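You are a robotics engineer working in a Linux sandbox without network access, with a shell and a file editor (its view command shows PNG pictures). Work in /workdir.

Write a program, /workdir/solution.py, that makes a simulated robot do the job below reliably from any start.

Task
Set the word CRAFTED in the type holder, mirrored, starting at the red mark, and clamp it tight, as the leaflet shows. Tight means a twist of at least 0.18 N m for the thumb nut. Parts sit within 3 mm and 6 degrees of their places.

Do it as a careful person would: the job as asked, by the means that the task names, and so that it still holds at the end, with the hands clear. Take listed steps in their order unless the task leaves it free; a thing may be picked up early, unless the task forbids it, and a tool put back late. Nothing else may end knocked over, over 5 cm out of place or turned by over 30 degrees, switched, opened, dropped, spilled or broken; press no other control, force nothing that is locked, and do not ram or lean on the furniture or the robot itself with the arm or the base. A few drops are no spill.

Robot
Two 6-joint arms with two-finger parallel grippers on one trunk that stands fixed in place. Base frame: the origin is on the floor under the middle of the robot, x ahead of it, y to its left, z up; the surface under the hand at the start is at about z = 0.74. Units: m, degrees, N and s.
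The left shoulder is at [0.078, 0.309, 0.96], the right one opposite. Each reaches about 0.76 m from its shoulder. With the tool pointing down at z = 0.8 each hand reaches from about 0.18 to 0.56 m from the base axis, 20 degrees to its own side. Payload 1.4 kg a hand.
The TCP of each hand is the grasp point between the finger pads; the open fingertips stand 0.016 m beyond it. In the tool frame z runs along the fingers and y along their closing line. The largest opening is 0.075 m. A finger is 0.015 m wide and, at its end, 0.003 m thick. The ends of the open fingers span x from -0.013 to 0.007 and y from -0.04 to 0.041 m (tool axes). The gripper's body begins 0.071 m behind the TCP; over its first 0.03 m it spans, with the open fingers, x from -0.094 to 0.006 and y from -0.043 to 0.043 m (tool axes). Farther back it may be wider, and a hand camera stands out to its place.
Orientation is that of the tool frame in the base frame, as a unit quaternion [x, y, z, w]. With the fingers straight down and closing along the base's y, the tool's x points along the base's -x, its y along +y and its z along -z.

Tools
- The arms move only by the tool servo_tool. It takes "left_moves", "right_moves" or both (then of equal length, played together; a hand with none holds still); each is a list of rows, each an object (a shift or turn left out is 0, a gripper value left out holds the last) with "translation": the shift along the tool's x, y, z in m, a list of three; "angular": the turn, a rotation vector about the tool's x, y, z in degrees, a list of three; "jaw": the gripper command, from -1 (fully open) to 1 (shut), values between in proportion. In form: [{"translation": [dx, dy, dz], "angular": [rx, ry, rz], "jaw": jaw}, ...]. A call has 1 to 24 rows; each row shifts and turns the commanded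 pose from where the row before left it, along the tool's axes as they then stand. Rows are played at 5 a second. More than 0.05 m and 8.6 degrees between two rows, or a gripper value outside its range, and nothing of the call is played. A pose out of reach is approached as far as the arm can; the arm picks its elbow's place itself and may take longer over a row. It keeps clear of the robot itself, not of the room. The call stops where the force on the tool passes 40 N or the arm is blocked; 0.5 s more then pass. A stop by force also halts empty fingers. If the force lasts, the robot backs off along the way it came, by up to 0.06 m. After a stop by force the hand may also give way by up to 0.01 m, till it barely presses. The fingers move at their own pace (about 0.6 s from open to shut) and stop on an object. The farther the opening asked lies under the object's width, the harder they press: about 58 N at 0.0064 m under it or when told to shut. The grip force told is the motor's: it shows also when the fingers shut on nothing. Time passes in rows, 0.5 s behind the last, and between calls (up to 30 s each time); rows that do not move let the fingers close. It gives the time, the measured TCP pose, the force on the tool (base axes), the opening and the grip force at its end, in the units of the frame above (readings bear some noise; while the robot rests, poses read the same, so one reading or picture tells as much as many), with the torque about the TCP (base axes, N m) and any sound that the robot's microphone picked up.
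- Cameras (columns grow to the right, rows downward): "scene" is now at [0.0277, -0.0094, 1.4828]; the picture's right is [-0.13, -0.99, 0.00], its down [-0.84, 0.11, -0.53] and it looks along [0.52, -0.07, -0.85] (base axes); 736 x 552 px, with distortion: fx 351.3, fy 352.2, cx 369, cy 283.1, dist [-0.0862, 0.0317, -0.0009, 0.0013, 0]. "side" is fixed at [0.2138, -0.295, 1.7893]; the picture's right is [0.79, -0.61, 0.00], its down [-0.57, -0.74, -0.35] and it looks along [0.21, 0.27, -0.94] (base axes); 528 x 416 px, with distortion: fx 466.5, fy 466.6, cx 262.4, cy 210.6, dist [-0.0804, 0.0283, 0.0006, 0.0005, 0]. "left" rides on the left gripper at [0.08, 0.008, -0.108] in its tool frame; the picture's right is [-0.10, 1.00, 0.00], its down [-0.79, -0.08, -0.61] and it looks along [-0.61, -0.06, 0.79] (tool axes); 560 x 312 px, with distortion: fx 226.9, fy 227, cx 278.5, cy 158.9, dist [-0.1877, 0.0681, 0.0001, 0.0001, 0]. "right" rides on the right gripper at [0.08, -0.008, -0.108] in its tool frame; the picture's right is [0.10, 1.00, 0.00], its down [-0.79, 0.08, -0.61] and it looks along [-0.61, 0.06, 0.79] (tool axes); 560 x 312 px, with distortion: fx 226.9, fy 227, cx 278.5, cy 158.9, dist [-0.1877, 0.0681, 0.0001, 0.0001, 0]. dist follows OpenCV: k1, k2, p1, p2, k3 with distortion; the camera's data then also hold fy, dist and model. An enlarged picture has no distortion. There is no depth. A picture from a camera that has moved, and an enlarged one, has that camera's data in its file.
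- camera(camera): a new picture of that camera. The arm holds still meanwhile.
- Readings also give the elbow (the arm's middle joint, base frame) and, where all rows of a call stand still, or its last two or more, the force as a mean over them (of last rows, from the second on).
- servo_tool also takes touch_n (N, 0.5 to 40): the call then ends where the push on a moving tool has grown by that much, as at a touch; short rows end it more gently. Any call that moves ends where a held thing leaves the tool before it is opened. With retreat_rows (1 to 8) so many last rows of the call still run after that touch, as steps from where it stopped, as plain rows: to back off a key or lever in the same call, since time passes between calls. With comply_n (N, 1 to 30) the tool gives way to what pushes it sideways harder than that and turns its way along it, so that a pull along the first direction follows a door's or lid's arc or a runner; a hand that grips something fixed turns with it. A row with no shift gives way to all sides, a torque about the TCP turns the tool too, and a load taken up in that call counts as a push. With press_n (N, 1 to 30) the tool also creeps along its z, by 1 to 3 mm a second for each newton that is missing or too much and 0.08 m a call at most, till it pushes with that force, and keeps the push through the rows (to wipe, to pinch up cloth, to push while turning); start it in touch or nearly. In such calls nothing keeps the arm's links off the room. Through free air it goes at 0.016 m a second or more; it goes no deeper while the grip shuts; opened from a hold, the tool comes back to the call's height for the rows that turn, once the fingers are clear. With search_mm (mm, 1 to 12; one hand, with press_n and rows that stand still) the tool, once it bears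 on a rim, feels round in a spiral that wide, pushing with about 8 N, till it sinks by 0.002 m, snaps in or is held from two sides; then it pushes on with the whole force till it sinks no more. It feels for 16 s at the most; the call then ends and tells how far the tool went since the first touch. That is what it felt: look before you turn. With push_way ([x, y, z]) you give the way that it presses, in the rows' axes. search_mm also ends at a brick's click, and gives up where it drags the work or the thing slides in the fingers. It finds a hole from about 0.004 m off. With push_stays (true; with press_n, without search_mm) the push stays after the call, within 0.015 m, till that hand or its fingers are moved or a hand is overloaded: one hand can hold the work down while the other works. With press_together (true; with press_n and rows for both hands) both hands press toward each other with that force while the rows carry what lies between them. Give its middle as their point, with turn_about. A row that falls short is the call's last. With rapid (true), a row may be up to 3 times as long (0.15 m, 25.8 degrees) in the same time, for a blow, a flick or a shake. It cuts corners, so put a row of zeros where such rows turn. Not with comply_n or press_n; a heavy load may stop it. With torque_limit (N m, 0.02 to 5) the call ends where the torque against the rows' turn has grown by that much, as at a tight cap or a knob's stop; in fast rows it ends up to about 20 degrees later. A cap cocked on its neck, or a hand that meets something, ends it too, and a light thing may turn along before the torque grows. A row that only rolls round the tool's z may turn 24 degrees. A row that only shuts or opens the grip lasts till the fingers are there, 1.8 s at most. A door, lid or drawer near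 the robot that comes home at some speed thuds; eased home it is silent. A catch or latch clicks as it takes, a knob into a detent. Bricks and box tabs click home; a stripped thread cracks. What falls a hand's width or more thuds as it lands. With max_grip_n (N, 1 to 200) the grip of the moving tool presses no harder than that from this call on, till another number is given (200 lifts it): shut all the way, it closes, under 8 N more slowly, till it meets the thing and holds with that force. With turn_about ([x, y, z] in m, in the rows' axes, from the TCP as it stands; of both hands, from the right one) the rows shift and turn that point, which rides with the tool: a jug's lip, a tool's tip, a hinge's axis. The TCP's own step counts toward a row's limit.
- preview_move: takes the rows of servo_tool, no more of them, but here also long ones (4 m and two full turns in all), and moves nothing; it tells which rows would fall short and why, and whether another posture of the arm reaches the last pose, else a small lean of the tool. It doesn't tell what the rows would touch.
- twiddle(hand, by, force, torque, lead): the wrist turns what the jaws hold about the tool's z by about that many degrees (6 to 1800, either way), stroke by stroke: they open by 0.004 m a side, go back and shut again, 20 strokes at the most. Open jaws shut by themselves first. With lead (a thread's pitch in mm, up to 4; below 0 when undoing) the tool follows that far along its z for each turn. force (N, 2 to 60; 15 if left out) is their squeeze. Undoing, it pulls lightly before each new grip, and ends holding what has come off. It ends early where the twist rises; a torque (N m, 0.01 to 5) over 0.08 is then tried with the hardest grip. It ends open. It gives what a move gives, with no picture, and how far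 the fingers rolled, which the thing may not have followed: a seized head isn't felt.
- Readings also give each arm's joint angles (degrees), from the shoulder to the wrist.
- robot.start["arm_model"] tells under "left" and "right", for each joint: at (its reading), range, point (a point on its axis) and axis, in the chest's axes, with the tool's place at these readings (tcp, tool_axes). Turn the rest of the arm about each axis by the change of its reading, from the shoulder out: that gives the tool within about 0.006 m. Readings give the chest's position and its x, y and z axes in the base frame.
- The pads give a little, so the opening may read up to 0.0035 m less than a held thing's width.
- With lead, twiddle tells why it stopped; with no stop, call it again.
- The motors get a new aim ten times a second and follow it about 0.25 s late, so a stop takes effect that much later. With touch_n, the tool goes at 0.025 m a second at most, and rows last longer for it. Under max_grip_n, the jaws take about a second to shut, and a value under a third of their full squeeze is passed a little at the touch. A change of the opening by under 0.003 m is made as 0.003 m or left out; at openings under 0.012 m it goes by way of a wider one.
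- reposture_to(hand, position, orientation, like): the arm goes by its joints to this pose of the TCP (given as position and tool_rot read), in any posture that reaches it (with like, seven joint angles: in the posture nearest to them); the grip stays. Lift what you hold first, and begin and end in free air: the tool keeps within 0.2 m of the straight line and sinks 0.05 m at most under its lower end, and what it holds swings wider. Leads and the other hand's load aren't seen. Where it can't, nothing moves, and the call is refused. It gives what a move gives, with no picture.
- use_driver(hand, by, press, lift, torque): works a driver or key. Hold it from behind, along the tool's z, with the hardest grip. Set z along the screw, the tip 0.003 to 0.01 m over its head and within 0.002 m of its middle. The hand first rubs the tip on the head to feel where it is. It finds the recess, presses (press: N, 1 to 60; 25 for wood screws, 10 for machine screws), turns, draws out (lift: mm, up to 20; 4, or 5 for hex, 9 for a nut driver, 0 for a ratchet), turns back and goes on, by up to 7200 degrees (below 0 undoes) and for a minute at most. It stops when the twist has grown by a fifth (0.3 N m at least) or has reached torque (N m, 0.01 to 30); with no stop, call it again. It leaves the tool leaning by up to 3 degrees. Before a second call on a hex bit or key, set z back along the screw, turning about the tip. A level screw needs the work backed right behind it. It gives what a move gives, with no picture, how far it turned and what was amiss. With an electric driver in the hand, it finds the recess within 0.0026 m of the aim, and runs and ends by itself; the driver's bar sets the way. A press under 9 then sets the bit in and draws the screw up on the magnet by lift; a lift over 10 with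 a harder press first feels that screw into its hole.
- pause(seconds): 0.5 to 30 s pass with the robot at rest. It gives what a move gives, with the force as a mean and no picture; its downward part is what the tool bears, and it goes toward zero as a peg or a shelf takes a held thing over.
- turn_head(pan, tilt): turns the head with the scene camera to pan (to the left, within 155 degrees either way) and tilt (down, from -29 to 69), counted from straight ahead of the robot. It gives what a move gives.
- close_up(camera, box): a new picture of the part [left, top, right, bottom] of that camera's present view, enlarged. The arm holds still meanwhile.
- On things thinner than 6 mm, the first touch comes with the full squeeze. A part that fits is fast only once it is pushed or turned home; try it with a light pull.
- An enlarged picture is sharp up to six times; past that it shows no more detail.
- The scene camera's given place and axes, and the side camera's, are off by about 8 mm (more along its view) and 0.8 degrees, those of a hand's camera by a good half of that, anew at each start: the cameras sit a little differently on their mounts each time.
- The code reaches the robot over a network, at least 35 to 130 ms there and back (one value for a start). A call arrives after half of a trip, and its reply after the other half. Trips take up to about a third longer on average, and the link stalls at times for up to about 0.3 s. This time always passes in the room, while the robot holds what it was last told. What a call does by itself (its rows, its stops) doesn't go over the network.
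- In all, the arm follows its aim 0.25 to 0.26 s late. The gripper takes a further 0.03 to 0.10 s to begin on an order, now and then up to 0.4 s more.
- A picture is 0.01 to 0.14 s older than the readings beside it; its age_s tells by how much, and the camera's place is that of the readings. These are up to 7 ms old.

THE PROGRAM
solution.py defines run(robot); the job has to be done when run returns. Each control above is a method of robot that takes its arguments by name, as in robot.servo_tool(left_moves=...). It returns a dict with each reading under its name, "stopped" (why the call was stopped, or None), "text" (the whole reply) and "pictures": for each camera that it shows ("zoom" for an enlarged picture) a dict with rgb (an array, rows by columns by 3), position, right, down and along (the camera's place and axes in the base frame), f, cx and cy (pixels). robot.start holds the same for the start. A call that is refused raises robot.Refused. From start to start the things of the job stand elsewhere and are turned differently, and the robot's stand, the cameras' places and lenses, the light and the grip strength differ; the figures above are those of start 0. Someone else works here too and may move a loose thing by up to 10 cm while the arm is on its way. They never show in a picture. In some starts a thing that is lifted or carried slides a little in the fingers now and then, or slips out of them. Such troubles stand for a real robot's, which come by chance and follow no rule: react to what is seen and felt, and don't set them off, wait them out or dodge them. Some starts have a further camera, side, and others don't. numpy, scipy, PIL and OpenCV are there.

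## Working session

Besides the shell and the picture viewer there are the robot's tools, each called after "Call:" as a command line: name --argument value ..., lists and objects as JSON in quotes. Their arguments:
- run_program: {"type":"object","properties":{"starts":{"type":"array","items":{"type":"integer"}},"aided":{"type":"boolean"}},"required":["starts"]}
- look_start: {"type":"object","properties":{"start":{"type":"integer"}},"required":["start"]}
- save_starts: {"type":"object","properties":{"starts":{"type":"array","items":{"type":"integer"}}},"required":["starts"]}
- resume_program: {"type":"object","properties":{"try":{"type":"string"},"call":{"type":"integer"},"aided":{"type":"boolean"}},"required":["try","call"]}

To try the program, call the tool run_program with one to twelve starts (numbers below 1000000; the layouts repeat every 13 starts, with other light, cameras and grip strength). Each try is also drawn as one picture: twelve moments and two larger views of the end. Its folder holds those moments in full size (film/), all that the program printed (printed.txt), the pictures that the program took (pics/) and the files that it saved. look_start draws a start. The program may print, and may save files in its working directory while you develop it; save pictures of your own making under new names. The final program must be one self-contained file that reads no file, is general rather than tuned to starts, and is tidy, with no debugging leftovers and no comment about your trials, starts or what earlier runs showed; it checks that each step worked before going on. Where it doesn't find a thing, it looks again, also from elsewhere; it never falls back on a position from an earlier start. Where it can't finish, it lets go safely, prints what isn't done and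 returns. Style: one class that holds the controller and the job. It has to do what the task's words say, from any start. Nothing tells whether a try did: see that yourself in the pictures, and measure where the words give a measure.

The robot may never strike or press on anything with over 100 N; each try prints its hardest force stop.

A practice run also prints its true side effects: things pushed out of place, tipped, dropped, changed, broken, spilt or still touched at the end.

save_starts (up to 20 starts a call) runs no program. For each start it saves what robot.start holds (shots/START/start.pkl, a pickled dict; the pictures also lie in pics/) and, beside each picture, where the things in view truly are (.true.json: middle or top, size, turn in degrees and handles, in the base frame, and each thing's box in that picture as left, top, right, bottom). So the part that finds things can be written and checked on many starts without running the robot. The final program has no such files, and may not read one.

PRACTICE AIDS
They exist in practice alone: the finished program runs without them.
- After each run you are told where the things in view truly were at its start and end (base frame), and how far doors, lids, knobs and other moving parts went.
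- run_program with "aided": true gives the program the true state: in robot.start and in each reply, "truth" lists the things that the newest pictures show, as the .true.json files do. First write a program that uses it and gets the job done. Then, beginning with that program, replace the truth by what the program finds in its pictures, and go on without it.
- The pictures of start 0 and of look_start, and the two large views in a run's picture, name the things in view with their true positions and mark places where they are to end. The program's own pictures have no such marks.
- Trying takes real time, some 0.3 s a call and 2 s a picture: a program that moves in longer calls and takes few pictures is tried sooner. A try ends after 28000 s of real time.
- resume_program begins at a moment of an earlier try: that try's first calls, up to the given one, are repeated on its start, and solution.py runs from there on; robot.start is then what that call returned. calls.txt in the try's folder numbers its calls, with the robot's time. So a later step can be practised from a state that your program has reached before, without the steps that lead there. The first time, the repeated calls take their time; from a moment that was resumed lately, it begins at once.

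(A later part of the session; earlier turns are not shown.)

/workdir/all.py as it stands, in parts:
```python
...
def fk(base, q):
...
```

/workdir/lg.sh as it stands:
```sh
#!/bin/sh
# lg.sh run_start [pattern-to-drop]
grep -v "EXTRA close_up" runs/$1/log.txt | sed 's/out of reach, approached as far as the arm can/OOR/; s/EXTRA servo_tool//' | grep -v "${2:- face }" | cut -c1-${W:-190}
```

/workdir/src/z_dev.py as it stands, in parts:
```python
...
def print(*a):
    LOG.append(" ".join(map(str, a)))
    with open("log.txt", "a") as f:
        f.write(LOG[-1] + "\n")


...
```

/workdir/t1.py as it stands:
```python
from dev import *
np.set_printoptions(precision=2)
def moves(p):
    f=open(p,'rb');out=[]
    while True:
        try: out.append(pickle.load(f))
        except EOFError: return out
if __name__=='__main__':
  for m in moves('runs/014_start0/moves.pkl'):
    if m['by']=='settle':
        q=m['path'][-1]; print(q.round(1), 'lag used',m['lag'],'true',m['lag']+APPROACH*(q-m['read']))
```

```bash
cd /workdir && ls runs/025_start2/film runs/025_start3/film | tr '\n' ' '; cat > t9.py <<'E'
from dev import *
from t1 import moves
np.set_printoptions(precision=0)
for run,rng in(('025_start2',slice(-16,None)),('025_start6',slice(-22,-8))):
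  ms=moves(f'runs/{run}/moves.pkl')
  for i,m in list(enumerate(ms))[rng]:
    base=np.array([0.06,0.3 if m['arm']=='left' else -0.3,0.96])
    print(run,i,m['arm'][0],m['by'][:8],len(m['path']),'goal',m['path'][-1],'read',m['read'],fk(base,m['read'])[:3,3]*1e3)
E
python3 t9.py | cut -c1-170; ./lg.sh 025_start2 | tail -22 | head -12
```

```text
runs/025_start2/film: 00_0s.png 01_20s.png 02_37s.png 03_62s.png 04_90s.png 05_112s.png 06_148s.png 07_177s.png 08_221s.png 09_276s.png 10_325s.png 11_393s.png  runs/025_start3/film: 00_0s.png 01_16s.png 02_37s.png 03_67s.png 04_87s.png 05_103s.png 06_132s.png 07_160s.png 08_191s.png 09_241s.png 10_289s.png 11_331s.png 025_start2 82 r travel 17 goal [ 24.  24. 116.  41.   2.  23.] read [ 25.  25. 116.  42.   2.  23.] [ 308. -163.  809.]
025_start2 83 l travel 25 goal [-57.  39. 107. -14. -13.  14.] read [-52.  39. 106. -10.  -8.  14.] [ 364. -115.  799.]
025_start2 84 l settle 12 goal [-56.  46. 108. -23. -15.  16.] read [-52.  39. 107. -11.  -8.  15.] [ 364. -116.  799.]
025_start2 85 l travel 29 goal [ 40.  -5. 105.  73.   0.   0.] read [-52.  39. 107. -11.  -8.  15.] [ 364. -116.  799.]
025_start2 86 l travel 1 goal [ 40.  -5. 105.  73.   0.   0.] read [-52.  39. 107. -11.  -8.  15.] [ 364. -116.  799.]
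025_start2 87 l travel 1 goal [ 40.  -5. 105.  73.   0.   0.] read [-52.  39. 107. -11.  -8.  15.] [ 364. -116.  799.]
025_start2 88 l travel 1 goal [ 40.  -5. 105.  73.   0.   0.] read [-52.  39. 107. -11.  -8.  15.] [ 364. -116.  799.]
025_start2 89 l travel 1 goal [ 40.  -5. 105.  73.   0.   0.] read [-52.  39. 107. -11.  -8.  15.] [ 364. -116.  799.]
025_start2 90 l travel 1 goal [ 40.  -5. 105.  73.   0.   0.] read [-52.  39. 107. -11.  -8.  15.] [ 364. -116.  799.]
025_start2 91 l travel 1 goal [ 40.  -5. 105.  73.   0.   0.] read [-52.  39. 107. -11.  -8.  15.] [ 364. -116.  799.]
025_start2 92 l travel 1 goal [ 40.  -5. 105.  73.   0.   0.] read [-52.  39. 107. -11.  -8.  15.] [ 364. -116.  799.]
025_start2 93 l travel 1 goal [ 40.  -5. 105.  73.   0.   0.] read [-52.  39. 107. -11.  -8.  15.] [ 364. -116.  799.]
025_start2 94 l travel 1 goal [ 40.  -5. 105.  73.   0.   0.] read [-52.  39. 107. -11.  -8.  15.] [ 364. -116.  799.]
025_start2 95 l travel 1 goal [ 40.  -5. 105.  73.   0.   0.] read [-52.  39. 107. -11.  -8.  15.] [ 363. -116.  799.]
025_start2 96 l travel 1 goal [ 40.  -5. 105.  73.   0.   0.] read [-52.  39. 107. -11.  -8.  15.] [ 363. -116.  799.]
025_start2 97 l travel 1 goal [ 40.  -5. 105.  73.   0.   0.] read [-52.  39. 107. -11.  -8.  15.] [ 363. -116.  799.]
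025_start6 133 r travel 2 goal [-40.  -5. 105.  73.   0.   0.] read [-40.  -4. 105.  74.  -0.   0.] [ 236. -449.  994.]
025_start6 134 l travel 18 goal [-32.  33. 102.  42.   0. -92.] read [-32.  33. 102.  43.   0. -91.] [369.  55. 809.]
025_start6 135 r travel 20 goal [ 39.  39. 105.  -1.  37. -37.] read [ 34.  36. 105.   3.  33. -36.] [416.  28. 814.]
025_start6 136 r settle 12 goal [ 39.  46. 105.  -8.  38. -37.] read [ 34.  36. 105.   3.  33. -36.] [416.  28. 814.]
025_start6 137 l travel 18 goal [ 40.  -5. 105.  73.   0.   0.] read [ 40.  -6. 104.  73.   1.  -1.] [ 240.  455. 1002.]
025_start6 138 r travel 25 goal [-40.  -5. 105.  73.   0.   0.] read [-43.  -7.  91.  86.  -0.  -0.] [ 223. -450. 1062.]
025_start6 139 r travel 3 goal [-40.  -5. 105.  73.   0.   0.] read [-40.  -4. 105.  74.   0.   0.] [ 238. -448.  995.]
025_start6 140 l travel 20 goal [-37.  37.  94.  45.   0.  23.] read [-37.  37.  94.  46.   1.  22.] [368.  89. 809.]
025_start6 141 r travel 20 goal [ 39.  39. 105.  -1.  37. -38.] read [ 28.  32. 105.   9.  31. -32.] [443. -24. 834.]
025_start6 142 l travel 20 goal [ 40.  -5. 105.  73.   0.   0.] read [ 40.  -6. 104.  73.   1.   0.] [ 240.  454. 1002.]
025_start6 143 r travel 20 goal [-40.  -5. 105.  73.   0.   0.] read [-43.  -9.  93.  86.  -4.   3.] [ 208. -454. 1063.]
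025_start6 144 r travel 3 goal [-40.  -5. 105.  73.   0.   0.] read [-40.  -4. 105.  74.  -0.  -0.] [ 237. -451.  995.]
025_start6 145 l travel 19 goal [-35.  29. 108.  31.  -1.   9.] read [-36.  29. 107.  31.  -2.   9.] [364.  85. 813.]
025_start6 146 r travel 20 goal [ 39.  39. 105.  -1.  37. -37.] read [ 33.  36. 105.   3.  33. -35.] [427.  19. 814.]
[191 t313] survey 12 [('F', 'u', 0.92), ('brass', 's', 0.72)]
[193 t318] advance brass side left [ 0.32 -0.15] [-12.0, 30.0, 121.0, 17.0, -5.0, 27.0]
[198 t332] take brass [-1.2  1.8  1.3]
[200 t336] take brass [ 0.6  0.1 -1.1]
[205 t344] held brass ok 0.74 [ 2.3 -0.3 -1.6 -0.4  0.   0.4]
[218 t361] survey 12 [('brass', 's', 0.75), ('F', 'u', 0.93)]
[220 t368] advance brass side left [0.33 0.05] [-57.0, 46.0, 107.0, -21.0, -13.0, 14.0]
[224 t380]  {'left hand OOR': 'row 1 (row 1: the arm would meet the other arm; short by 0.019 m and 3.0 degrees)'}
Looking again, as it found no way there; nothing moved.
[226 t381]  {'left hand OOR': 'row 1 (row 1: the arm would meet the other arm; short by 0.038 m and 1.0 degrees)'}
[227 t382]  {'left hand OOR': 'row 1 (row 1: the arm would meet the other arm; short by 0.04 m and 5.0 degrees)'}
Looking again, as it found no way there; nothing moved.
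```

View /workdir/runs/025_start2/film.png

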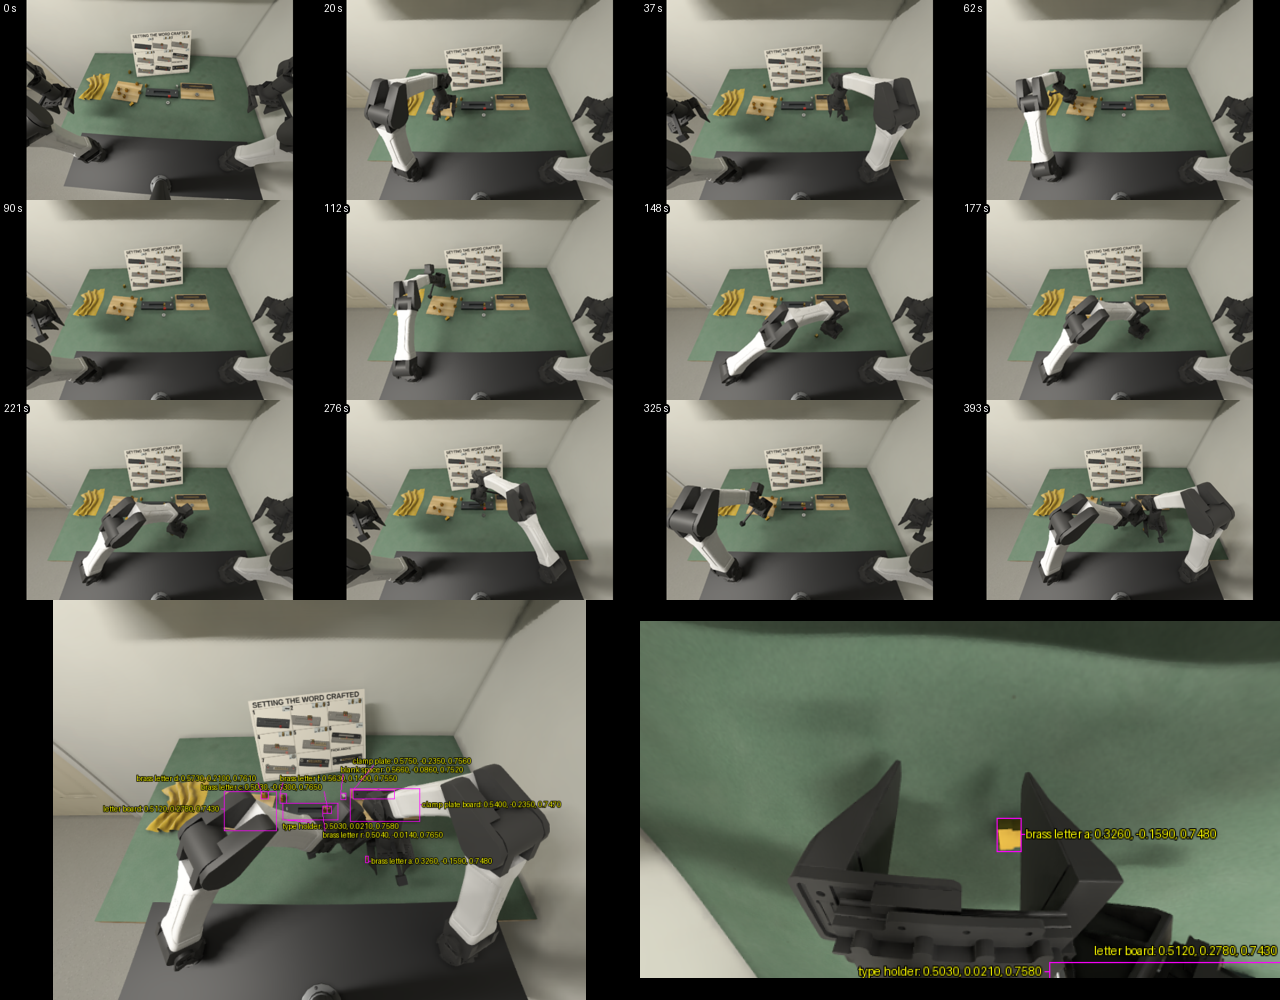

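```bash
cd /workdir && ./lg.sh 025_start1 | sed -n '/^\[1[6-9][0-9] /,/^\[25[0-9] /p' | cut -c1-170 | head -32; echo; ./lg.sh 025_start10 | sed -n '/^\[3[6-9][0-9] /,/^\[43[0-9] /p' | cut -c1-170 | head -24; echo; W=260 ./lg.sh 025_start12 | grep -A100 -m1 heights | grep -v "stud\|survey" | cut -c1-150 | head -40
```

```text
[160 t288] survey 12 []
[160 t288] advance A upright left direct [-38.0, 24.0, 136.0, -10.0, 34.0, -44.0]
[167 t308] take A [-1.6  1.5 -1.4]
[171 t319] take A [ 0.9 -0.2  0.3]
[181 t339] line_up A [ 0.2  1.9 15.8  0.   0.2  1.4]
[186 t354] line_up A [ 1.  -0.5 17.5  0.2 -0.2 -0.1]
[187 t357] lowered -0.0009
[196 t369] row A 0.8 -1.4 -0.1
[197 t369] survey 11 []
[197 t369] advance F upright left direct [-21.0, 73.0, 40.0, 44.0, -39.0, 67.0]
[206 t396] take F [-2.6  5.6 -1.2]
[207 t400]  {'stops so far': '1, the hardest at 41 N'}
[207 t400] STOP servo_tool stopped in row 12 (left hand): the force on the tool passed its limit at 41 N (the readings are from after the stop); the commanded pose is now
Looking again, as the left arm stopped in row 12 (left hand): the force on the tool passed its limit at 41 N (the readings are from after the stop); the commanded pose is
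[208 t400]  {'stops so far': '1, the hardest at 41 N'}
[209 t406]  {'stops so far': '1, the hardest at 41 N'}
[210 t406] EXTRA reposture_to {'stops so far': '1, the hardest at 41 N'}
Looking again, as the left arm didn't follow.
[211 t408]  {'stops so far': '1, the hardest at 41 N'}
[212 t408] EXTRA reposture_to {'stops so far': '1, the hardest at 41 N'}
[214 t408] survey 11 [('brass', 's', 0.61)]
[215 t415]  {'stops so far': '1, the hardest at 41 N'}
[216 t415] advance brass side left [ 0.32 -0.04] [-33.0, 68.0, 49.0, 31.0, 17.0, -23.0]
[217 t422]  {'stops so far': '1, the hardest at 41 N'}
[219 t426]  {'stops so far': '1, the hardest at 41 N'}
[220 t430]  {'stops so far': '1, the hardest at 41 N'}
[221 t430] take brass [2.6 0.4 0.9]
[222 t434]  {'stops so far': '1, the hardest at 41 N'}
[223 t438]  {'stops so far': '1, the hardest at 41 N'}
[224 t441]  {'stops so far': '1, the hardest at 41 N'}
[225 t445]  {'stops so far': '1, the hardest at 41 N'}
[226 t449]  {'stops so far': '1, the hardest at 41 N'}

[363 t726] take E [ 0.9  0.7 -1.2]
[373 t746] line_up E [ 2.9 -1.  13.2 -1.5 -0.5 -1.6]
[376 t754] line_up E [-0.8 -0.1 13.8 -0.1 -0.1  0.1]
[377 t757] lowered -0.0007
[386 t771] row E 0.8 -0.8 -0.2
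[387 t771] survey 8 []
[387 t771] advance D upright right [ 0.29 -0.01] [33.0, 79.0, 34.0, 14.0, -14.0, 13.0]
[396 t800] take D [-10.  -13.7   0.9]
[397 t803]  {'stops so far': '1, the hardest at 42 N'}
[397 t803] STOP servo_tool stopped in row 11 (right hand): the force on the tool passed its limit at 42 N (the readings are from after the stop); the commanded pose is no
Looking again, as the right arm stopped in row 11 (right hand): the force on the tool passed its limit at 42 N (the readings are from after the stop); the commanded pose 
[398 t804]  {'stops so far': '1, the hardest at 42 N'}
[399 t810]  {'stops so far': '1, the hardest at 42 N'}
[400 t810] EXTRA reposture_to {'stops so far': '1, the hardest at 42 N'}
[404 t810] survey 8 []
[404 t810] advance D upright right [ 0.29 -0.05] [31.0, 77.0, 42.0, 2.0, -8.0, 6.0]
[405 t817]  {'stops so far': '1, the hardest at 42 N'}
[407 t821]  {'stops so far': '1, the hardest at 42 N'}
[408 t825]  {'stops so far': '1, the hardest at 42 N'}
[409 t829]  {'stops so far': '1, the hardest at 42 N'}
[410 t833]  {'stops so far': '1, the hardest at 42 N'}
[411 t833] take D [ 1.6 -1.6  2.6]
[412 t837]  {'stops so far': '1, the hardest at 42 N'}
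[413 t837] take D [0.2 0.4 0.4]

[620 t1295] heights [32.1, 32.7, 32.1, 31.5, 30.8, 31.2]
[646 t1326] twists 0.06 [0.03, 0.06, 0.05, 0.05, 0.05, 0.03, 0.01, 0.05, 0.07, 0.07, 0.04, 0.04, 0.07, 0.04, 0.06, 0.04, 0.03, 0.02, 0.03, 0.04, 0.01,
[651 t1334] stroke 0.07 30.856
[679 t1368] twists 0.06 [0.03, 0.02, 0.08, 0.05, 0.03, 0.04, 0.03, 0.06, 0.04, 0.05, 0.07, 0.07, 0.05, 0.07, 0.05, 0.05, 0.02, 0.05, 0.06, 0.04, 0.08,
[684 t1376] look r holder ok 0.57 1175 item [-0.4  0.   0.   0.1  0.   0.1] tool [ 0.3 -0.3  0.2 -0.5 -0.1 -0.1]
[684 t1376] stroke 0.08 30.8507
[710 t1408] twists 0.07 [0.04, -0.01, 0.04, 0.06, -0.01, 0.04, 0.06, 0.04, 0.04, 0.0, 0.01, 0.01, 0.05, -0.01, -0.01, 0.06, -0.01, 0.04, 0.02, 0.05, 0
[715 t1416] look r holder ok 0.54 1164 item [ 0.3  0.  -0.   0.2  0.1 -0.1] tool [ 0.1 -0.1  0.7 -0.5 -0.3  0.1]
[715 t1416] stroke 0.06 30.9491
[741 t1447] twists 0.07 [0.02, 0.05, -0.02, 0.0, 0.02, 0.0, 0.04, 0.06, 0.06, 0.07, 0.05, 0.02, 0.06, 0.05, 0.02, 0.02, 0.04, 0.03, 0.05, 0.0, 0.02, 0
[746 t1455] look r holder ok 0.51 1156 item [ 0.2  0.5 -0.   0.1  0.1  0.1] tool [ 0.3 -0.5  0.7 -0.4 -0.4 -0. ]
[746 t1455] stroke 0.07 30.999
[773 t1487] twists 0.06 [0.04, 0.06, 0.07, 0.03, 0.05, 0.02, 0.01, 0.03, 0.07, 0.03, 0.01, 0.06, 0.04, 0.07, 0.05, 0.09, 0.03, -0.01, 0.04, 0.02, 0.03
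[778 t1496] look r holder ok 0.5 1183 item [ 0.3  0.4 -0.1  0.1  0.2 -0. ] tool [ 0.8 -0.3  1.4 -0.3 -1.   0.1]
[778 t1496] stroke 0.09 31.8654
[804 t1528] twists 0.08 [0.03, 0.05, 0.01, 0.0, 0.05, 0.04, 0.01, 0.06, 0.04, 0.01, 0.04, 0.01, -0.01, 0.06, 0.02, 0.05, 0.03, 0.01, 0.05, 0.06, 0.01,
[808 t1535] look r holder ok 0.48 1231 item [-0.4  0.5 -0.   0.2  0.2  0.3] tool [ 1.2 -0.7  1.5 -0.9 -1.2 -0.1]
[808 t1535] stroke 0.06 32.6872
Looking again, as the nut doesn't get tight.
[819 t1573] heights [27.1]
[848 t1598] twists 0.06 [0.03, 0.04, 0.06, 0.05, 0.04, 0.01, 0.04, 0.08, 0.03, 0.06, 0.07, 0.08, 0.06, 0.02, 0.04, 0.0, 0.06, 0.08, 0.09, 0.02, -0.03,
[853 t1606] stroke 0.09 27.2223
[871 t1630] twists 0.06 [0.03, 0.03, 0.06, 0.03, 0.05, 0.04, 0.07, 0.08, 0.12, 0.16, 0.2, 0.17, 0.27, 0.17, 0.24, 0.31]
[875 t1636] stroke 0.31 26.4701
[964 t1885] heights [31.7, 31.6, 31.3, 31.2, 30.6, 30.3, 29.8, 29.6, 29.2, 29.0, 28.2]
[984 t1902] twists 0.08 [0.0, 0.02, 0.04, 0.01, 0.01, 0.03, 0.01, 0.07, 0.08, 0.05, 0.03, 0.04, 0.04, 0.05, 0.04, 0.02, 0.0, 0.0]
[988 t1909] stroke 0.08 28.0484
[1008 t1926] twists 0.06 [0.0, 0.03, 0.08, 0.04, 0.07, 0.06, 0.05, 0.02, 0.06, 0.04, 0.06, 0.04, 0.05, 0.09, 0.02, 0.04, 0.03, 0.06]
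[1014 t1937] stroke 0.09 27.9543
[1035 t1955] twists 0.06 [0.05, 0.04, 0.08, 0.03, 0.05, 0.03, 0.02, 0.06, 0.02, 0.07, 0.1, 0.06, 0.07, 0.08, 0.07, 0.05, 0.07, 0.05, 0.02]
[1041 t1971] stroke 0.1 27.1635
[1062 t1988] twists 0.06 [0.04, 0.02, 0.08, 0.07, 0.08, 0.05, 0.06, 0.04, 0.07, 0.06, 0.06, 0.02, 0.05, 0.04, 0.02, 0.02, 0.08, 0.05, 0.01]
[1066 t1995] stroke 0.08 27.051
[1086 t2012] twists 0.06 [0.02, 0.05, 0.05, 0.01, 0.02, 0.06, 0.04, 0.09, 0.04, 0.01, 0.07, 0.03, 0.04, 0.06, 0.0, 0.02, 0.04, 0.03]
[1093 t2027] stroke 0.09 26.5138
[1112 t2044] twists 0.06 [0.05, 0.04, 0.03, 0.04, 0.07, 0.03, 0.04, 0.02, 0.02, 0.07, 0.04, 0.02, 0.05, 0.02, 0.05, 0.04, 0.06]
[1116 t2050] stroke 0.07 26.0164
[1136 t2067] twists 0.08 [0.02, 0.04, 0.05, 0.03, 0.02, 0.05, 0.05, 0.08, 0.02, 0.03, 0.02, 0.04, 0.02, 0.07, 0.0, 0.05, 0.06, 0.02]
[1142 t2078] stroke 0.08 25.7324
[1153 t2088] twists 0.06 [0.02, 0.02, 0.07, 0.07, 0.09, 0.18, 0.18, 0.23, 0.3]
```

```bash
cd /workdir; wc -l src/*.py; cat mk.sh lg.sh exp.py; cat src/a_geom.py src/b_parts.py
```

```text
   313 src/a_geom.py
   107 src/b_parts.py
   177 src/c_find.py
   198 src/d_arm.py
   312 src/e_job.py
   279 src/f_survey.py
   113 src/g_plan.py
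   316 src/h_hands.py
   163 src/z_dev.py
  1978 total
#!/bin/sh
cat src/[a-y]_*.py src/z_dev.py ${1:-exp.py} > solution.py
python3 -m py_compile solution.py
#!/bin/sh
# lg.sh run_start [pattern-to-drop]
grep -v "EXTRA close_up" runs/$1/log.txt | sed 's/out of reach, approached as far as the arm can/OOR/; s/EXTRA servo_tool//' | grep -v "${2:- face }" | cut -c1-${W:-190}


def run(robot):
    J = Dev(robot)
    J.work()
    J.verdict()
from contextlib import suppress
from functools import cache, lru_cache
from types import SimpleNamespace as Record

import cv2
import numpy as np
from numpy.lib.stride_tricks import sliding_window_view
from scipy.linalg import block_diag
from scipy.ndimage import gaussian_filter1d
from scipy.spatial import ConvexHull
from scipy.spatial.transform import Rotation

MM = 0.001
UP = np.array([0.0, 0.0, 1.0])


# ---------------------------------------------------------------- poses

def pose(p=(0, 0, 0), R=None):
    T = np.eye(4)
    T[:3, 3] = p
    if R is not None:
        T[:3, :3] = R
    return T


def turn(axis, degrees):
    axis = np.eye(3)["xyz".index(axis)] if isinstance(axis, str) else unit(axis)
    return Rotation.from_rotvec(axis * np.radians(degrees)).as_matrix()


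def flat(p, yaw):
    return pose(p, turn("z", yaw))


def inv(T):
    return pose(-T[:3, :3].T @ T[:3, 3], T[:3, :3].T)


def apply(T, points):
    return np.asarray(points, float) @ T[:3, :3].T + T[:3, 3]


def shifted(T, by):
    return pose(by) @ T


def unit(v):
    v = np.asarray(v, float)
    return v / np.maximum(np.linalg.norm(v, axis=-1, keepdims=True), 1e-12)


def wrap(degrees, period=360.0):
    return (degrees + period / 2) % period - period / 2


def heading(v):
    return float(np.degrees(np.arctan2(v[1], v[0])))


def yaw_of(T):
    return heading(T[:3, 0])


def lean_of(T):
    return float(np.degrees(np.arccos(np.clip(T[2, 2], -1, 1))))


def rotvec(R):
    return Rotation.from_matrix(R).as_rotvec()


def gap(A, B):
    """Shift (m) and turn (rad), in the base axes, that lead from pose A to pose B."""
    return np.r_[B[:3, 3] - A[:3, 3], rotvec(B[:3, :3] @ A[:3, :3].T)]


def nudged(T, twist):
    return pose(T[:3, 3] + twist[:3], Rotation.from_rotvec(twist[3:]).as_matrix() @ T[:3, :3])


def apart(A, B):
    """Distance in the table's plane between two poses or points."""
    a, b = (np.asarray(v)[:2, 3] if np.ndim(v) == 2 else np.asarray(v)[:2] for v in (A, B))
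    return float(np.linalg.norm(a - b))


# ---------------------------------------------------------------- shapes

def slab(x0, x1, y0, y1, z):
    return [(x, y, z) for x in (x0, x1) for y in (y0, y1)]


def box(x0, x1, y0, y1, z0, z1):
    return slab(x0, x1, y0, y1, z0) + slab(x0, x1, y0, y1, z1)


def ring(x, y, z, r, n=24):
    return [(x + r * np.cos(a), y + r * np.sin(a), z) for a in np.arange(n) * 2 * np.pi / n]


def loop(points):
    return [(p, q) for p, q in zip(points, list(points[1:]) + [points[0]])]


def planes_of(corners):
    return np.unique(ConvexHull(np.array(corners, float)).equations.round(6), axis=0) * [1, 1, 1, MM]


def shape(solids, marks=(), step=1.0, tones=None, creases=True, veils=()):
    """A rigid thing made of convex solids (corner lists, mm), with points sampled on its edges.

    Marks are further lines on its surface, veils are solids that only hide what lies behind them.
    Solids of one tone show no edge where they are flush.
    """
    lines = []
    for corners in solids:
        hull = ConvexHull(np.array(corners, float))
        for i, others in enumerate(hull.neighbors):
            for k, j in enumerate(others):
                if i < j and hull.equations[i, :3] @ hull.equations[j, :3] < 0.9999:
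                    lines.append((*hull.points[np.delete(hull.simplices[i], k)], False))
    lines += [(np.array(p, float), np.array(q, float), True) for p, q in marks]
    points, tangents, marked = [], [], []
    for p, q, mark in lines:
        n = int(round(np.linalg.norm(q - p) / step + 0.2 * mark))
        points += [p + (q - p) * (i + 0.5) / n for i in range(n)]
        tangents += [unit(q - p)] * n
        marked += [mark] * n
    hulls = [planes_of(corners) for corners in [*solids, *veils]]
    corners = np.concatenate([np.array(c, float) for c in [*solids, *veils]]) * MM
    return Record(hulls=hulls, tones=tones or [0] * len(hulls), corners=corners, creases=creases,
                  points=np.array(points) * MM, tangents=np.array(tangents), marked=np.array(marked))


def joined(parts):
    """One shape out of several (shape, pose) parts."""
    hulls = [planes @ inv(T) for form, T in parts for planes in form.hulls]
    tones = [tone + 10 * k for k, (form, _) in enumerate(parts) for tone in form.tones]
    columns = zip(*[(apply(T, form.corners), apply(T, form.points), form.tangents @ T[:3, :3].T, form.marked) for form, T in parts])
    corners, points, tangents, marked = map(np.concatenate, columns)
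    return Record(hulls=hulls, tones=tones, corners=corners, creases=True, points=points, tangents=tangents, marked=marked)


def cast(form, T, origin, rays, margin=0.0):
    """Distance, surface normal and tone where each ray first meets the shape."""
    origin, rays = apply(inv(T), origin), rays @ T[:3, :3]
    depth, normal, tone = np.full(len(rays), np.inf), np.zeros((len(rays), 3)), np.full(len(rays), -1)
    for planes, colour in zip(form.hulls, form.tones):
        slope = rays @ planes[:, :3].T
        slope[np.abs(slope) < 1e-9] = 1e-9
        t = -(planes[:, :3] @ origin + planes[:, 3] - margin) / slope
        entries = np.where(slope < 0, t, -np.inf)
        enter, leave = entries.max(1), np.where(slope > 0, t, np.inf).min(1)
        hit = (enter < leave) & (enter > 0) & (enter < depth)
        depth[hit], normal[hit], tone[hit] = enter[hit], planes[entries.argmax(1)[hit], :3], colour
    return depth, normal, tone


# ---------------------------------------------------------------- pictures

def camera_pose(picture):
    axes = np.column_stack([picture[k] for k in ("right", "down", "along")])
    return pose(picture["position"], Rotation.from_matrix(axes).as_matrix())


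def view_of(picture, T):
    """An enlarged picture (no distortion) taken from camera pose T."""
    rgb = np.asarray(picture["rgb"], np.float32)
    soft = cv2.GaussianBlur(np.sqrt(rgb + 6), (0, 0), 0.9)
    gx, gy = (cv2.Sobel(soft, cv2.CV_32F, *order, scale=0.125) for order in ((1, 0), (0, 1)))
    grain = float(np.median(np.sqrt((gx ** 2).sum(2))))
    return Record(rgb=rgb, soft=soft, gx=gx, gy=gy, grain=grain, T=T, f=float(picture["f"]),
                  centre=np.array([picture["cx"], picture["cy"]], float), size=np.array(rgb.shape[1::-1]))


def project(view, points):
    local = apply(inv(view.T), points)
    return view.centre + view.f * local[..., :2] / np.maximum(local[..., 2:], 0.01)


def rays_of(view, pixels):
    xy = (np.asarray(pixels, float) - view.centre) / view.f
    return unit(np.concatenate([xy, np.ones_like(xy[..., :1])], -1)) @ view.T[:3, :3].T


def on_plane(view, pixels, z):
    rays = rays_of(view, pixels)
    return view.T[:3, 3] + rays * (z - view.T[2, 3]) / rays[..., 2:]


def inside(view, pixels, border=2):
    return np.all((pixels > border) & (pixels < view.size - 1 - border), -1)


def sample(image, pixels):
    grid = np.asarray(pixels, np.float32)
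    flat_grid = grid.reshape(len(grid), -1, 2)
    values = cv2.remap(image, flat_grid[..., 0], flat_grid[..., 1], cv2.INTER_LINEAR, borderMode=cv2.BORDER_REPLICATE)
    return values.reshape(grid.shape[:-1] + image.shape[2:])


def edge_pixels(view, T, points, tangents):
    """Pixels of a shape's edge points, and the edges' normals in the picture."""
    world = apply(T, points)
    pixels = project(view, world)
    along = unit(project(view, world + 1e-4 * tangents @ T[:3, :3].T) - pixels)
    return world, pixels, along[:, ::-1] * [-1, 1]


def visible_edges(view, form, T, covers=()):
    """Indices of the edge points that show in the view; covers are (shape, pose) pairs that may hide them."""
    world, pixels, normals = edge_pixels(view, T, form.points, form.tangents)
    keep = np.flatnonzero(inside(view, pixels, 4) & (apply(inv(view.T), world)[:, 2] > 0.03))
    eye = view.T[:3, 3]
    pixels, normals, distance = pixels[keep], normals[keep], np.linalg.norm(world[keep] - eye, axis=1)
    straight = rays_of(view, pixels)
    shows = cast(form, T, eye, straight, -0.03 * MM)[0] > distance - 0.3 * MM
    for other, place in covers:
        shows &= cast(other, place, eye, straight, 0.6 * MM)[0] > distance - 2 * MM
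    (d1, n1, t1), (d2, n2, t2) = (cast(form, T, eye, rays_of(view, pixels + s * normals)) for s in (-0.6, 0.6))
    step = np.abs(np.minimum(d1, 9) - np.minimum(d2, 9)) > 1.5 * MM + 6 * distance / view.f
    differs = (t1 != t2) | form.creases & (((n1 * n2).sum(1) < 0.87) & (t1 >= 0) | step)
    shows &= differs | form.marked[keep]
    return keep[shows][np.sort(np.unique(np.round(pixels[shows] / 2) @ [1, 4096], return_index=True)[1])]


def balance(normals):
    """Weights of edge points that keep one direction from outvoting the others."""
    weights = 1 / (((normals @ normals[::len(normals) // 100 + 1].T) ** 8).mean(1) + 0.1)
    return weights / weights.sum()


def edge_strength(view, pixels, normals):
    """From 0 to 1: how clearly the picture has an edge of that direction at each pixel."""
    gx, gy = sample(view.gx, pixels), sample(view.gy, pixels)
    nx, ny = (normals[:, k].reshape((-1,) + (1,) * (gx.ndim - 1)) for k in (0, 1))
    across, along = ((gx * nx + gy * ny) ** 2).sum(-1), ((gy * nx - gx * ny) ** 2).sum(-1)
    return across / (across + 6 * along + (3.5 * view.grain + 0.04) ** 2) * inside(view, pixels, 1)


def best_shift(view, form, T, covers, reach):
    """Slide the shape's edges over the picture by up to reach (m); gives the score and the moved pose."""
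    chosen = visible_edges(view, form, T, covers)
    if len(chosen) < 12:
        return 0.0, T
    chosen = chosen[::len(chosen) // 250 + 1]
    world, pixels, normals = edge_pixels(view, T, form.points[chosen], form.tangents[chosen])
    scale = np.median(apply(inv(view.T), world)[:, 2]) / view.f
    radius = reach / scale
    offsets = np.linspace(-radius, radius, 2 * min(int(radius / 1.5) + 1, 40) + 1)
    grid = np.stack(np.meshgrid(offsets, offsets), -1)
    score = np.tensordot(balance(normals), edge_strength(view, pixels[:, None, None] + grid, normals), 1)
    score = cv2.GaussianBlur(score.astype(np.float32), (0, 0), 0.8) * (1 - 0.08 * (grid ** 2).sum(-1) / radius ** 2)
    best = np.unravel_index(score.argmax(), score.shape)
    return float(score[best]), shifted(T, view.T[:3, :2] @ grid[best] * scale)


def edge_offsets(view, pixels, normals, reach):
    """For each edge point, how far along its normal the picture's edge lies, and how clear it is."""
    steps = np.arange(-reach - 1, reach + 1.1, 0.5)
    along = normals[:, ::-1] * [1, -1]
    line = pixels[:, None] + normals[:, None] * steps[:, None]
    profile = sum(sample(view.soft, line + k * along[:, None]) for k in (-2, 0, 2)) / 3
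    slope = np.linalg.norm(gaussian_filter1d(profile, 0.8, axis=1, order=1, mode="nearest"), axis=2) * 2
    clear = slope ** 2 / (slope ** 2 + (2.5 * view.grain + 0.03) ** 2)
    peak = (slope[:, 1:-1] >= slope[:, :-2]) & (slope[:, 1:-1] > slope[:, 2:])
    merit = peak * (clear * slope ** 0.3)[:, 1:-1] * np.exp(-0.5 * (steps[1:-1] / (0.6 * reach)) ** 2)
    rows, best = np.arange(len(pixels)), merit.argmax(1) + 1
    before, at, after = (slope[rows, best + k] for k in (-1, 0, 1))
    fine = np.clip(0.5 * (before - after) / np.minimum(before - 2 * at + after, -1e-9), -1, 1)
    return steps[best] + 0.5 * fine, clear[rows, best] * (merit.max(1) > 0)


def refine(sights, T, prior, spread, covers=(), reaches=(8, 6, 4, 3, 2, 2)):
    """Fit a rigid group to the edges in pictures; each sight is a view and its (shape, pose in the group) parts.

    prior is the expected pose and spread its uncertainty: a 6 x 6 covariance of gap(prior, T).
    """
    stiffness = np.linalg.inv(spread)
    support, count, information = 0.0, 0, stiffness
    for round_, reach in enumerate(reaches):
        if round_ % 3 == 0:
            chosen = [(view, form, place, visible_edges(view, form, T @ place, list(covers) + [
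                (other, T @ at) for other, at in parts if at is not place])) for view, parts in sights for form, place in parts]
        rows, offsets, weights, directions = [], [], [], []
        for view, form, place, index in chosen:
            if len(index):
                world, pixels, normals = edge_pixels(view, T @ place, form.points[index], form.tangents[index])
                offset, clear = edge_offsets(view, pixels, normals, reach)
                depth = apply(inv(view.T), world)[:, 2:]
                pull = np.c_[normals * view.f, -((pixels - view.centre) * normals).sum(1)] / depth @ view.T[:3, :3].T
                rows.append(np.c_[pull, np.cross(world - T[:3, 3], pull)])
                offsets.append(offset)
                weights.append(clear)
                directions.append(normals)
        if not rows:
            break
        J, offset, clear, normals = map(np.concatenate, (rows, offsets, weights, directions))
        twist, back = np.zeros(6), gap(T, prior)
        for scale in (1.0, 0.6, 0.4, 0.3, 0.3):
            weight = clear / (1 + ((offset - J @ twist) / (scale * reach)) ** 2) ** 2
            weight *= min(1.0, 150 / len(offset)) / (0.35 * reach) ** 2
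            information = J.T @ (J * weight[:, None]) + stiffness
            twist = np.linalg.solve(information, J.T @ (weight * offset) + stiffness @ back)
        T = nudged(T, twist)
        support, count = float(clear * np.exp(-0.5 * ((offset - J @ twist) / 0.8) ** 2) @ balance(normals)), len(offset)
    return Record(T=T, support=support, count=count, spread=np.linalg.inv(information))


def spread_of(shift, degrees):
    """Covariance of a pose from its uncertainty in place (m) and in turn, each one number or one for each base axis."""
    return np.diag(np.r_[np.broadcast_to(shift, 3), np.radians(np.broadcast_to(degrees, 3))] ** 2)


# ---------------------------------------------------------------- the parts (mm)

TABLE = 0.74
BOARD, RAILS = 0.006, 0.008
WORD = "CRAFTED"
SPACER = "spacer"
ROW = [*WORD, SPACER]
WIDTHS = {"C": 14.7, "R": 15.1, "A": 16.7, "F": 12.1, "T": 14.3, "E": 12.6, "D": 15.8, "P": 13.4, "G": 16.1,
          SPACER: 12.0, "brass": 14.5}
HOLDER_END, HOLDER_TOP, SLOT_END, SLOT_FLOOR, STUD_AT, STUD_TOP = 115.15, 21.5, 58.1, 10.0, 97.2, 36.0
PLATE_SEAT, PLATE_TOP, THREAD_START, NUT_HEIGHT = 22.0, 26.0, 32.0, 11.0


def bend(x, y, rx, ry, start, end, n=9):
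    """Points on a slightly squared ellipse."""
    angles = np.radians(np.linspace(start, end, n))
    c, s = np.cos(angles), np.sin(angles)
    r = (np.abs(c) ** 2.25 + np.abs(s) ** 2.25) ** (-1 / 2.25)
    return list(zip(x + rx * r * c, y + ry * r * s))


def glyph_outlines():
    """The raised faces as they look from above: mirrored. Outlines run anticlockwise, holes clockwise."""
    return {
        "C": [bend(-0.1, 0, 6.2, 6.4, -155, 151, 24) + bend(-0.3, 0, 3.5, 4.3, 146, -150, 18)],
        "G": [bend(0, 0, 7, 6.4, -145, 154, 24) + bend(-0.1, 0, 4.1, 4.3, 150, -135, 18)
              + [(-4.1, -1.8), (-0.6, -1.8), (-0.6, 0.3), (-6.8, 0.3), (-6.8, -3.7)]],
        "R": [[(6.35, -6.3), (6.35, 6.3)] + bend(-1, 2.6, 4.7, 3.7, 90, 248) + [(-6.3, -6.3), (-3, -6.3), (0.3, -1.45), (3.45, -1.45), (3.45, -6.3)],
              [(3.45, 4.15), (3.45, 0.6)] + bend(-0.3, 2.4, 2.4, 1.78, 270, 90, 7)],
        "P": [[(5.5, -6.3), (5.5, 6.3)] + bend(-0.6, 2.22, 4.9, 4.08, 90, 270) + [(2.65, -1.85), (2.65, -6.3)],
              [(2.65, 4.2), (2.65, 0.2)] + bend(-0.1, 2.2, 2.6, 2, 270, 90, 7)],
        "D": [[(6.7, -6.3), (6.7, 6.3)] + bend(0.9, 0, 7.6, 6.3, 90, 270, 13),
              [(3.85, 4.2), (3.85, -4.2)] + bend(0.9, 0, 4.6, 4.2, 270, 90, 11)],
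        "A": [[(7.1, -6.3), (1.7, 6.3), (-1.7, 6.3), (-7.1, -6.3), (-4.2, -6.3), (-2.95, -3.1), (2.95, -3.1), (4.2, -6.3)],
              [(2.2, -1.1), (-2.2, -1.1), (0, 4.3)]],
        "F": [[(4.9, -6.3), (4.9, 6.3), (-4.9, 6.3), (-4.9, 4.2), (2.05, 4.2), (2.05, 0.4), (-4.7, 0.4), (-4.7, -1.7), (2.05, -1.7), (2.05, -6.3)]],
        "E": [[(5.15, -6.3), (5.15, 6.3), (-4.8, 6.3), (-4.8, 4.2), (2.45, 4.2), (2.45, 1.15), (-4.3, 1.15), (-4.3, -0.95), (2.45, -0.95),
               (2.45, -4.2), (-5.15, -4.2), (-5.15, -6.3)]],
        "T": [[(1.45, -6.3), (1.45, 4.2), (5.9, 4.2), (5.9, 6.3), (-5.9, 6.3), (-5.9, 4.2), (-1.45, 4.2), (-1.45, -6.3)]],
    }


GLYPHS = glyph_outlines()


def packed(name):
    """A piece's pose in the holder when the row is pushed up to the red mark."""
    before = sum(WIDTHS[other] for other in ROW[:ROW.index(name)])
    return pose(np.array([SLOT_END - before - WIDTHS[name] / 2, 0, SLOT_FLOOR]) * MM)


@cache
def piece_shape(name, width=None):
    """A letter or the spacer: x along the row, y away from the reader, z up from its foot."""
    x, top = (width or WIDTHS[name]) / 2, 25.0 if name == SPACER else 27.0
    foot = slab(1 - x, x - 1, -9, 9, 0) + box(-x, x, -10, 10, 1, 12)
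    body = box(-x, x, -8, 8, 12, top - 0.8) + slab(0.8 - x, x - 0.8, -7.2, 7.2, top)
    outlines = GLYPHS.get(name, [])
    marks = [line for outline in outlines for line in loop([(u, v, 30) for u, v in outline])]
    veils = [] if name == SPACER else [box(1.4 - x, x - 1.4, -6.2, 6.2, top, 29.6)]
    return shape([foot, body], marks, 0.7, veils=veils)


@cache
def holder_shape():
    """x runs along the slot towards the red mark."""
    solids = [box(-HOLDER_END, HOLDER_END, -30, 30, 2, SLOT_FLOOR)]
    for s in (-1, 1):
        section = ((10.3, SLOT_FLOOR), (10.3, HOLDER_TOP - 1), (11.3, HOLDER_TOP), (30, HOLDER_TOP), (30, SLOT_FLOOR))
        solids += [box(s * SLOT_END, s * HOLDER_END, -30, 30, SLOT_FLOOR, HOLDER_TOP),
                   [(x, s * y, z) for x in (-SLOT_END, SLOT_END) for y, z in section]]
    studs = [ring(x, 0, HOLDER_TOP, 3, 16) + ring(x, 0, STUD_TOP - 0.6, 3, 16) + ring(x, 0, STUD_TOP, 2.4, 16) for x in (-STUD_AT, STUD_AT)]
    seams = loop([(x * HOLDER_END, y * 30, SLOT_FLOOR + 0.4) for x, y in ((-1, -1), (1, -1), (1, 1), (-1, 1))])
    return shape(solids + studs + [box(44, 62, -32, -20.6, 2, 22.6)], seams, 1.5, [0] * 5 + [1, 1, 2])


@cache
def plate_shape():
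    solids = [box(-58.9, 58.9, s * 8.85, s * 19, 0.15, 3.85) for s in (-1, 1)]
    outline = [(58.9, -19), (58.9, 19)] + bend(106.7, 13.5, 5.5, 5.5, 0, 90, 5) + bend(106.7, -13.5, 5.5, 5.5, -90, 0, 5)
    solids += [[(s * x, y, z) for x, y in outline for z in (0.15, 3.85)] for s in (-1, 1)]
    return shape(solids, loop(ring(STUD_AT, 0, 3.9, 3.4, 20)) + loop(ring(-STUD_AT, 0, 3.9, 3.4, 20)), 1.5)


@cache
def nut_shape():
    rings = [ring(0, 0, z, r, 48) for z, r in ((0, 12.4), (0.8, 13.2), (NUT_HEIGHT - 0.8, 13.2), (NUT_HEIGHT, 12.4))]
    return shape([sum(rings, [])], loop(ring(0, 0, NUT_HEIGHT, 4.05, 24)))


@lru_cache(64)
def finger_shape(opening):
    """Both fingers in the tool frame; only their outline near the tips is used for fitting."""
    solids = []
    for s in (-1, 1):
        def section(x, z, inner, outer):
            return [(x, s * (opening / 2 + y), z) for y in (inner, outer)]
        tip = section(4.8, 15, 0.1, 3.1) + section(0, 16.5, 0.1, 3.1) + section(-9.8, 11.65, 0.1, 3.1)
        middle = section(-28.6, -13.7, 0.35, 7.5) + section(6.5, -13.7, 0.35, 7.5)
        root = section(6.5, -30, 4.3, 14.5) + section(-50, -30, 4.3, 14.5)
        solids += [tip + middle, middle + root, root + section(6.5, -71, 5, 25) + section(-90, -71, 5, 25)]
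    form = shape(solids, step=0.7, creases=False)
    near = form.points[:, 2] > -29 * MM
    form.points, form.tangents, form.marked = form.points[near], form.tangents[near], form.marked[near]
    return form
```

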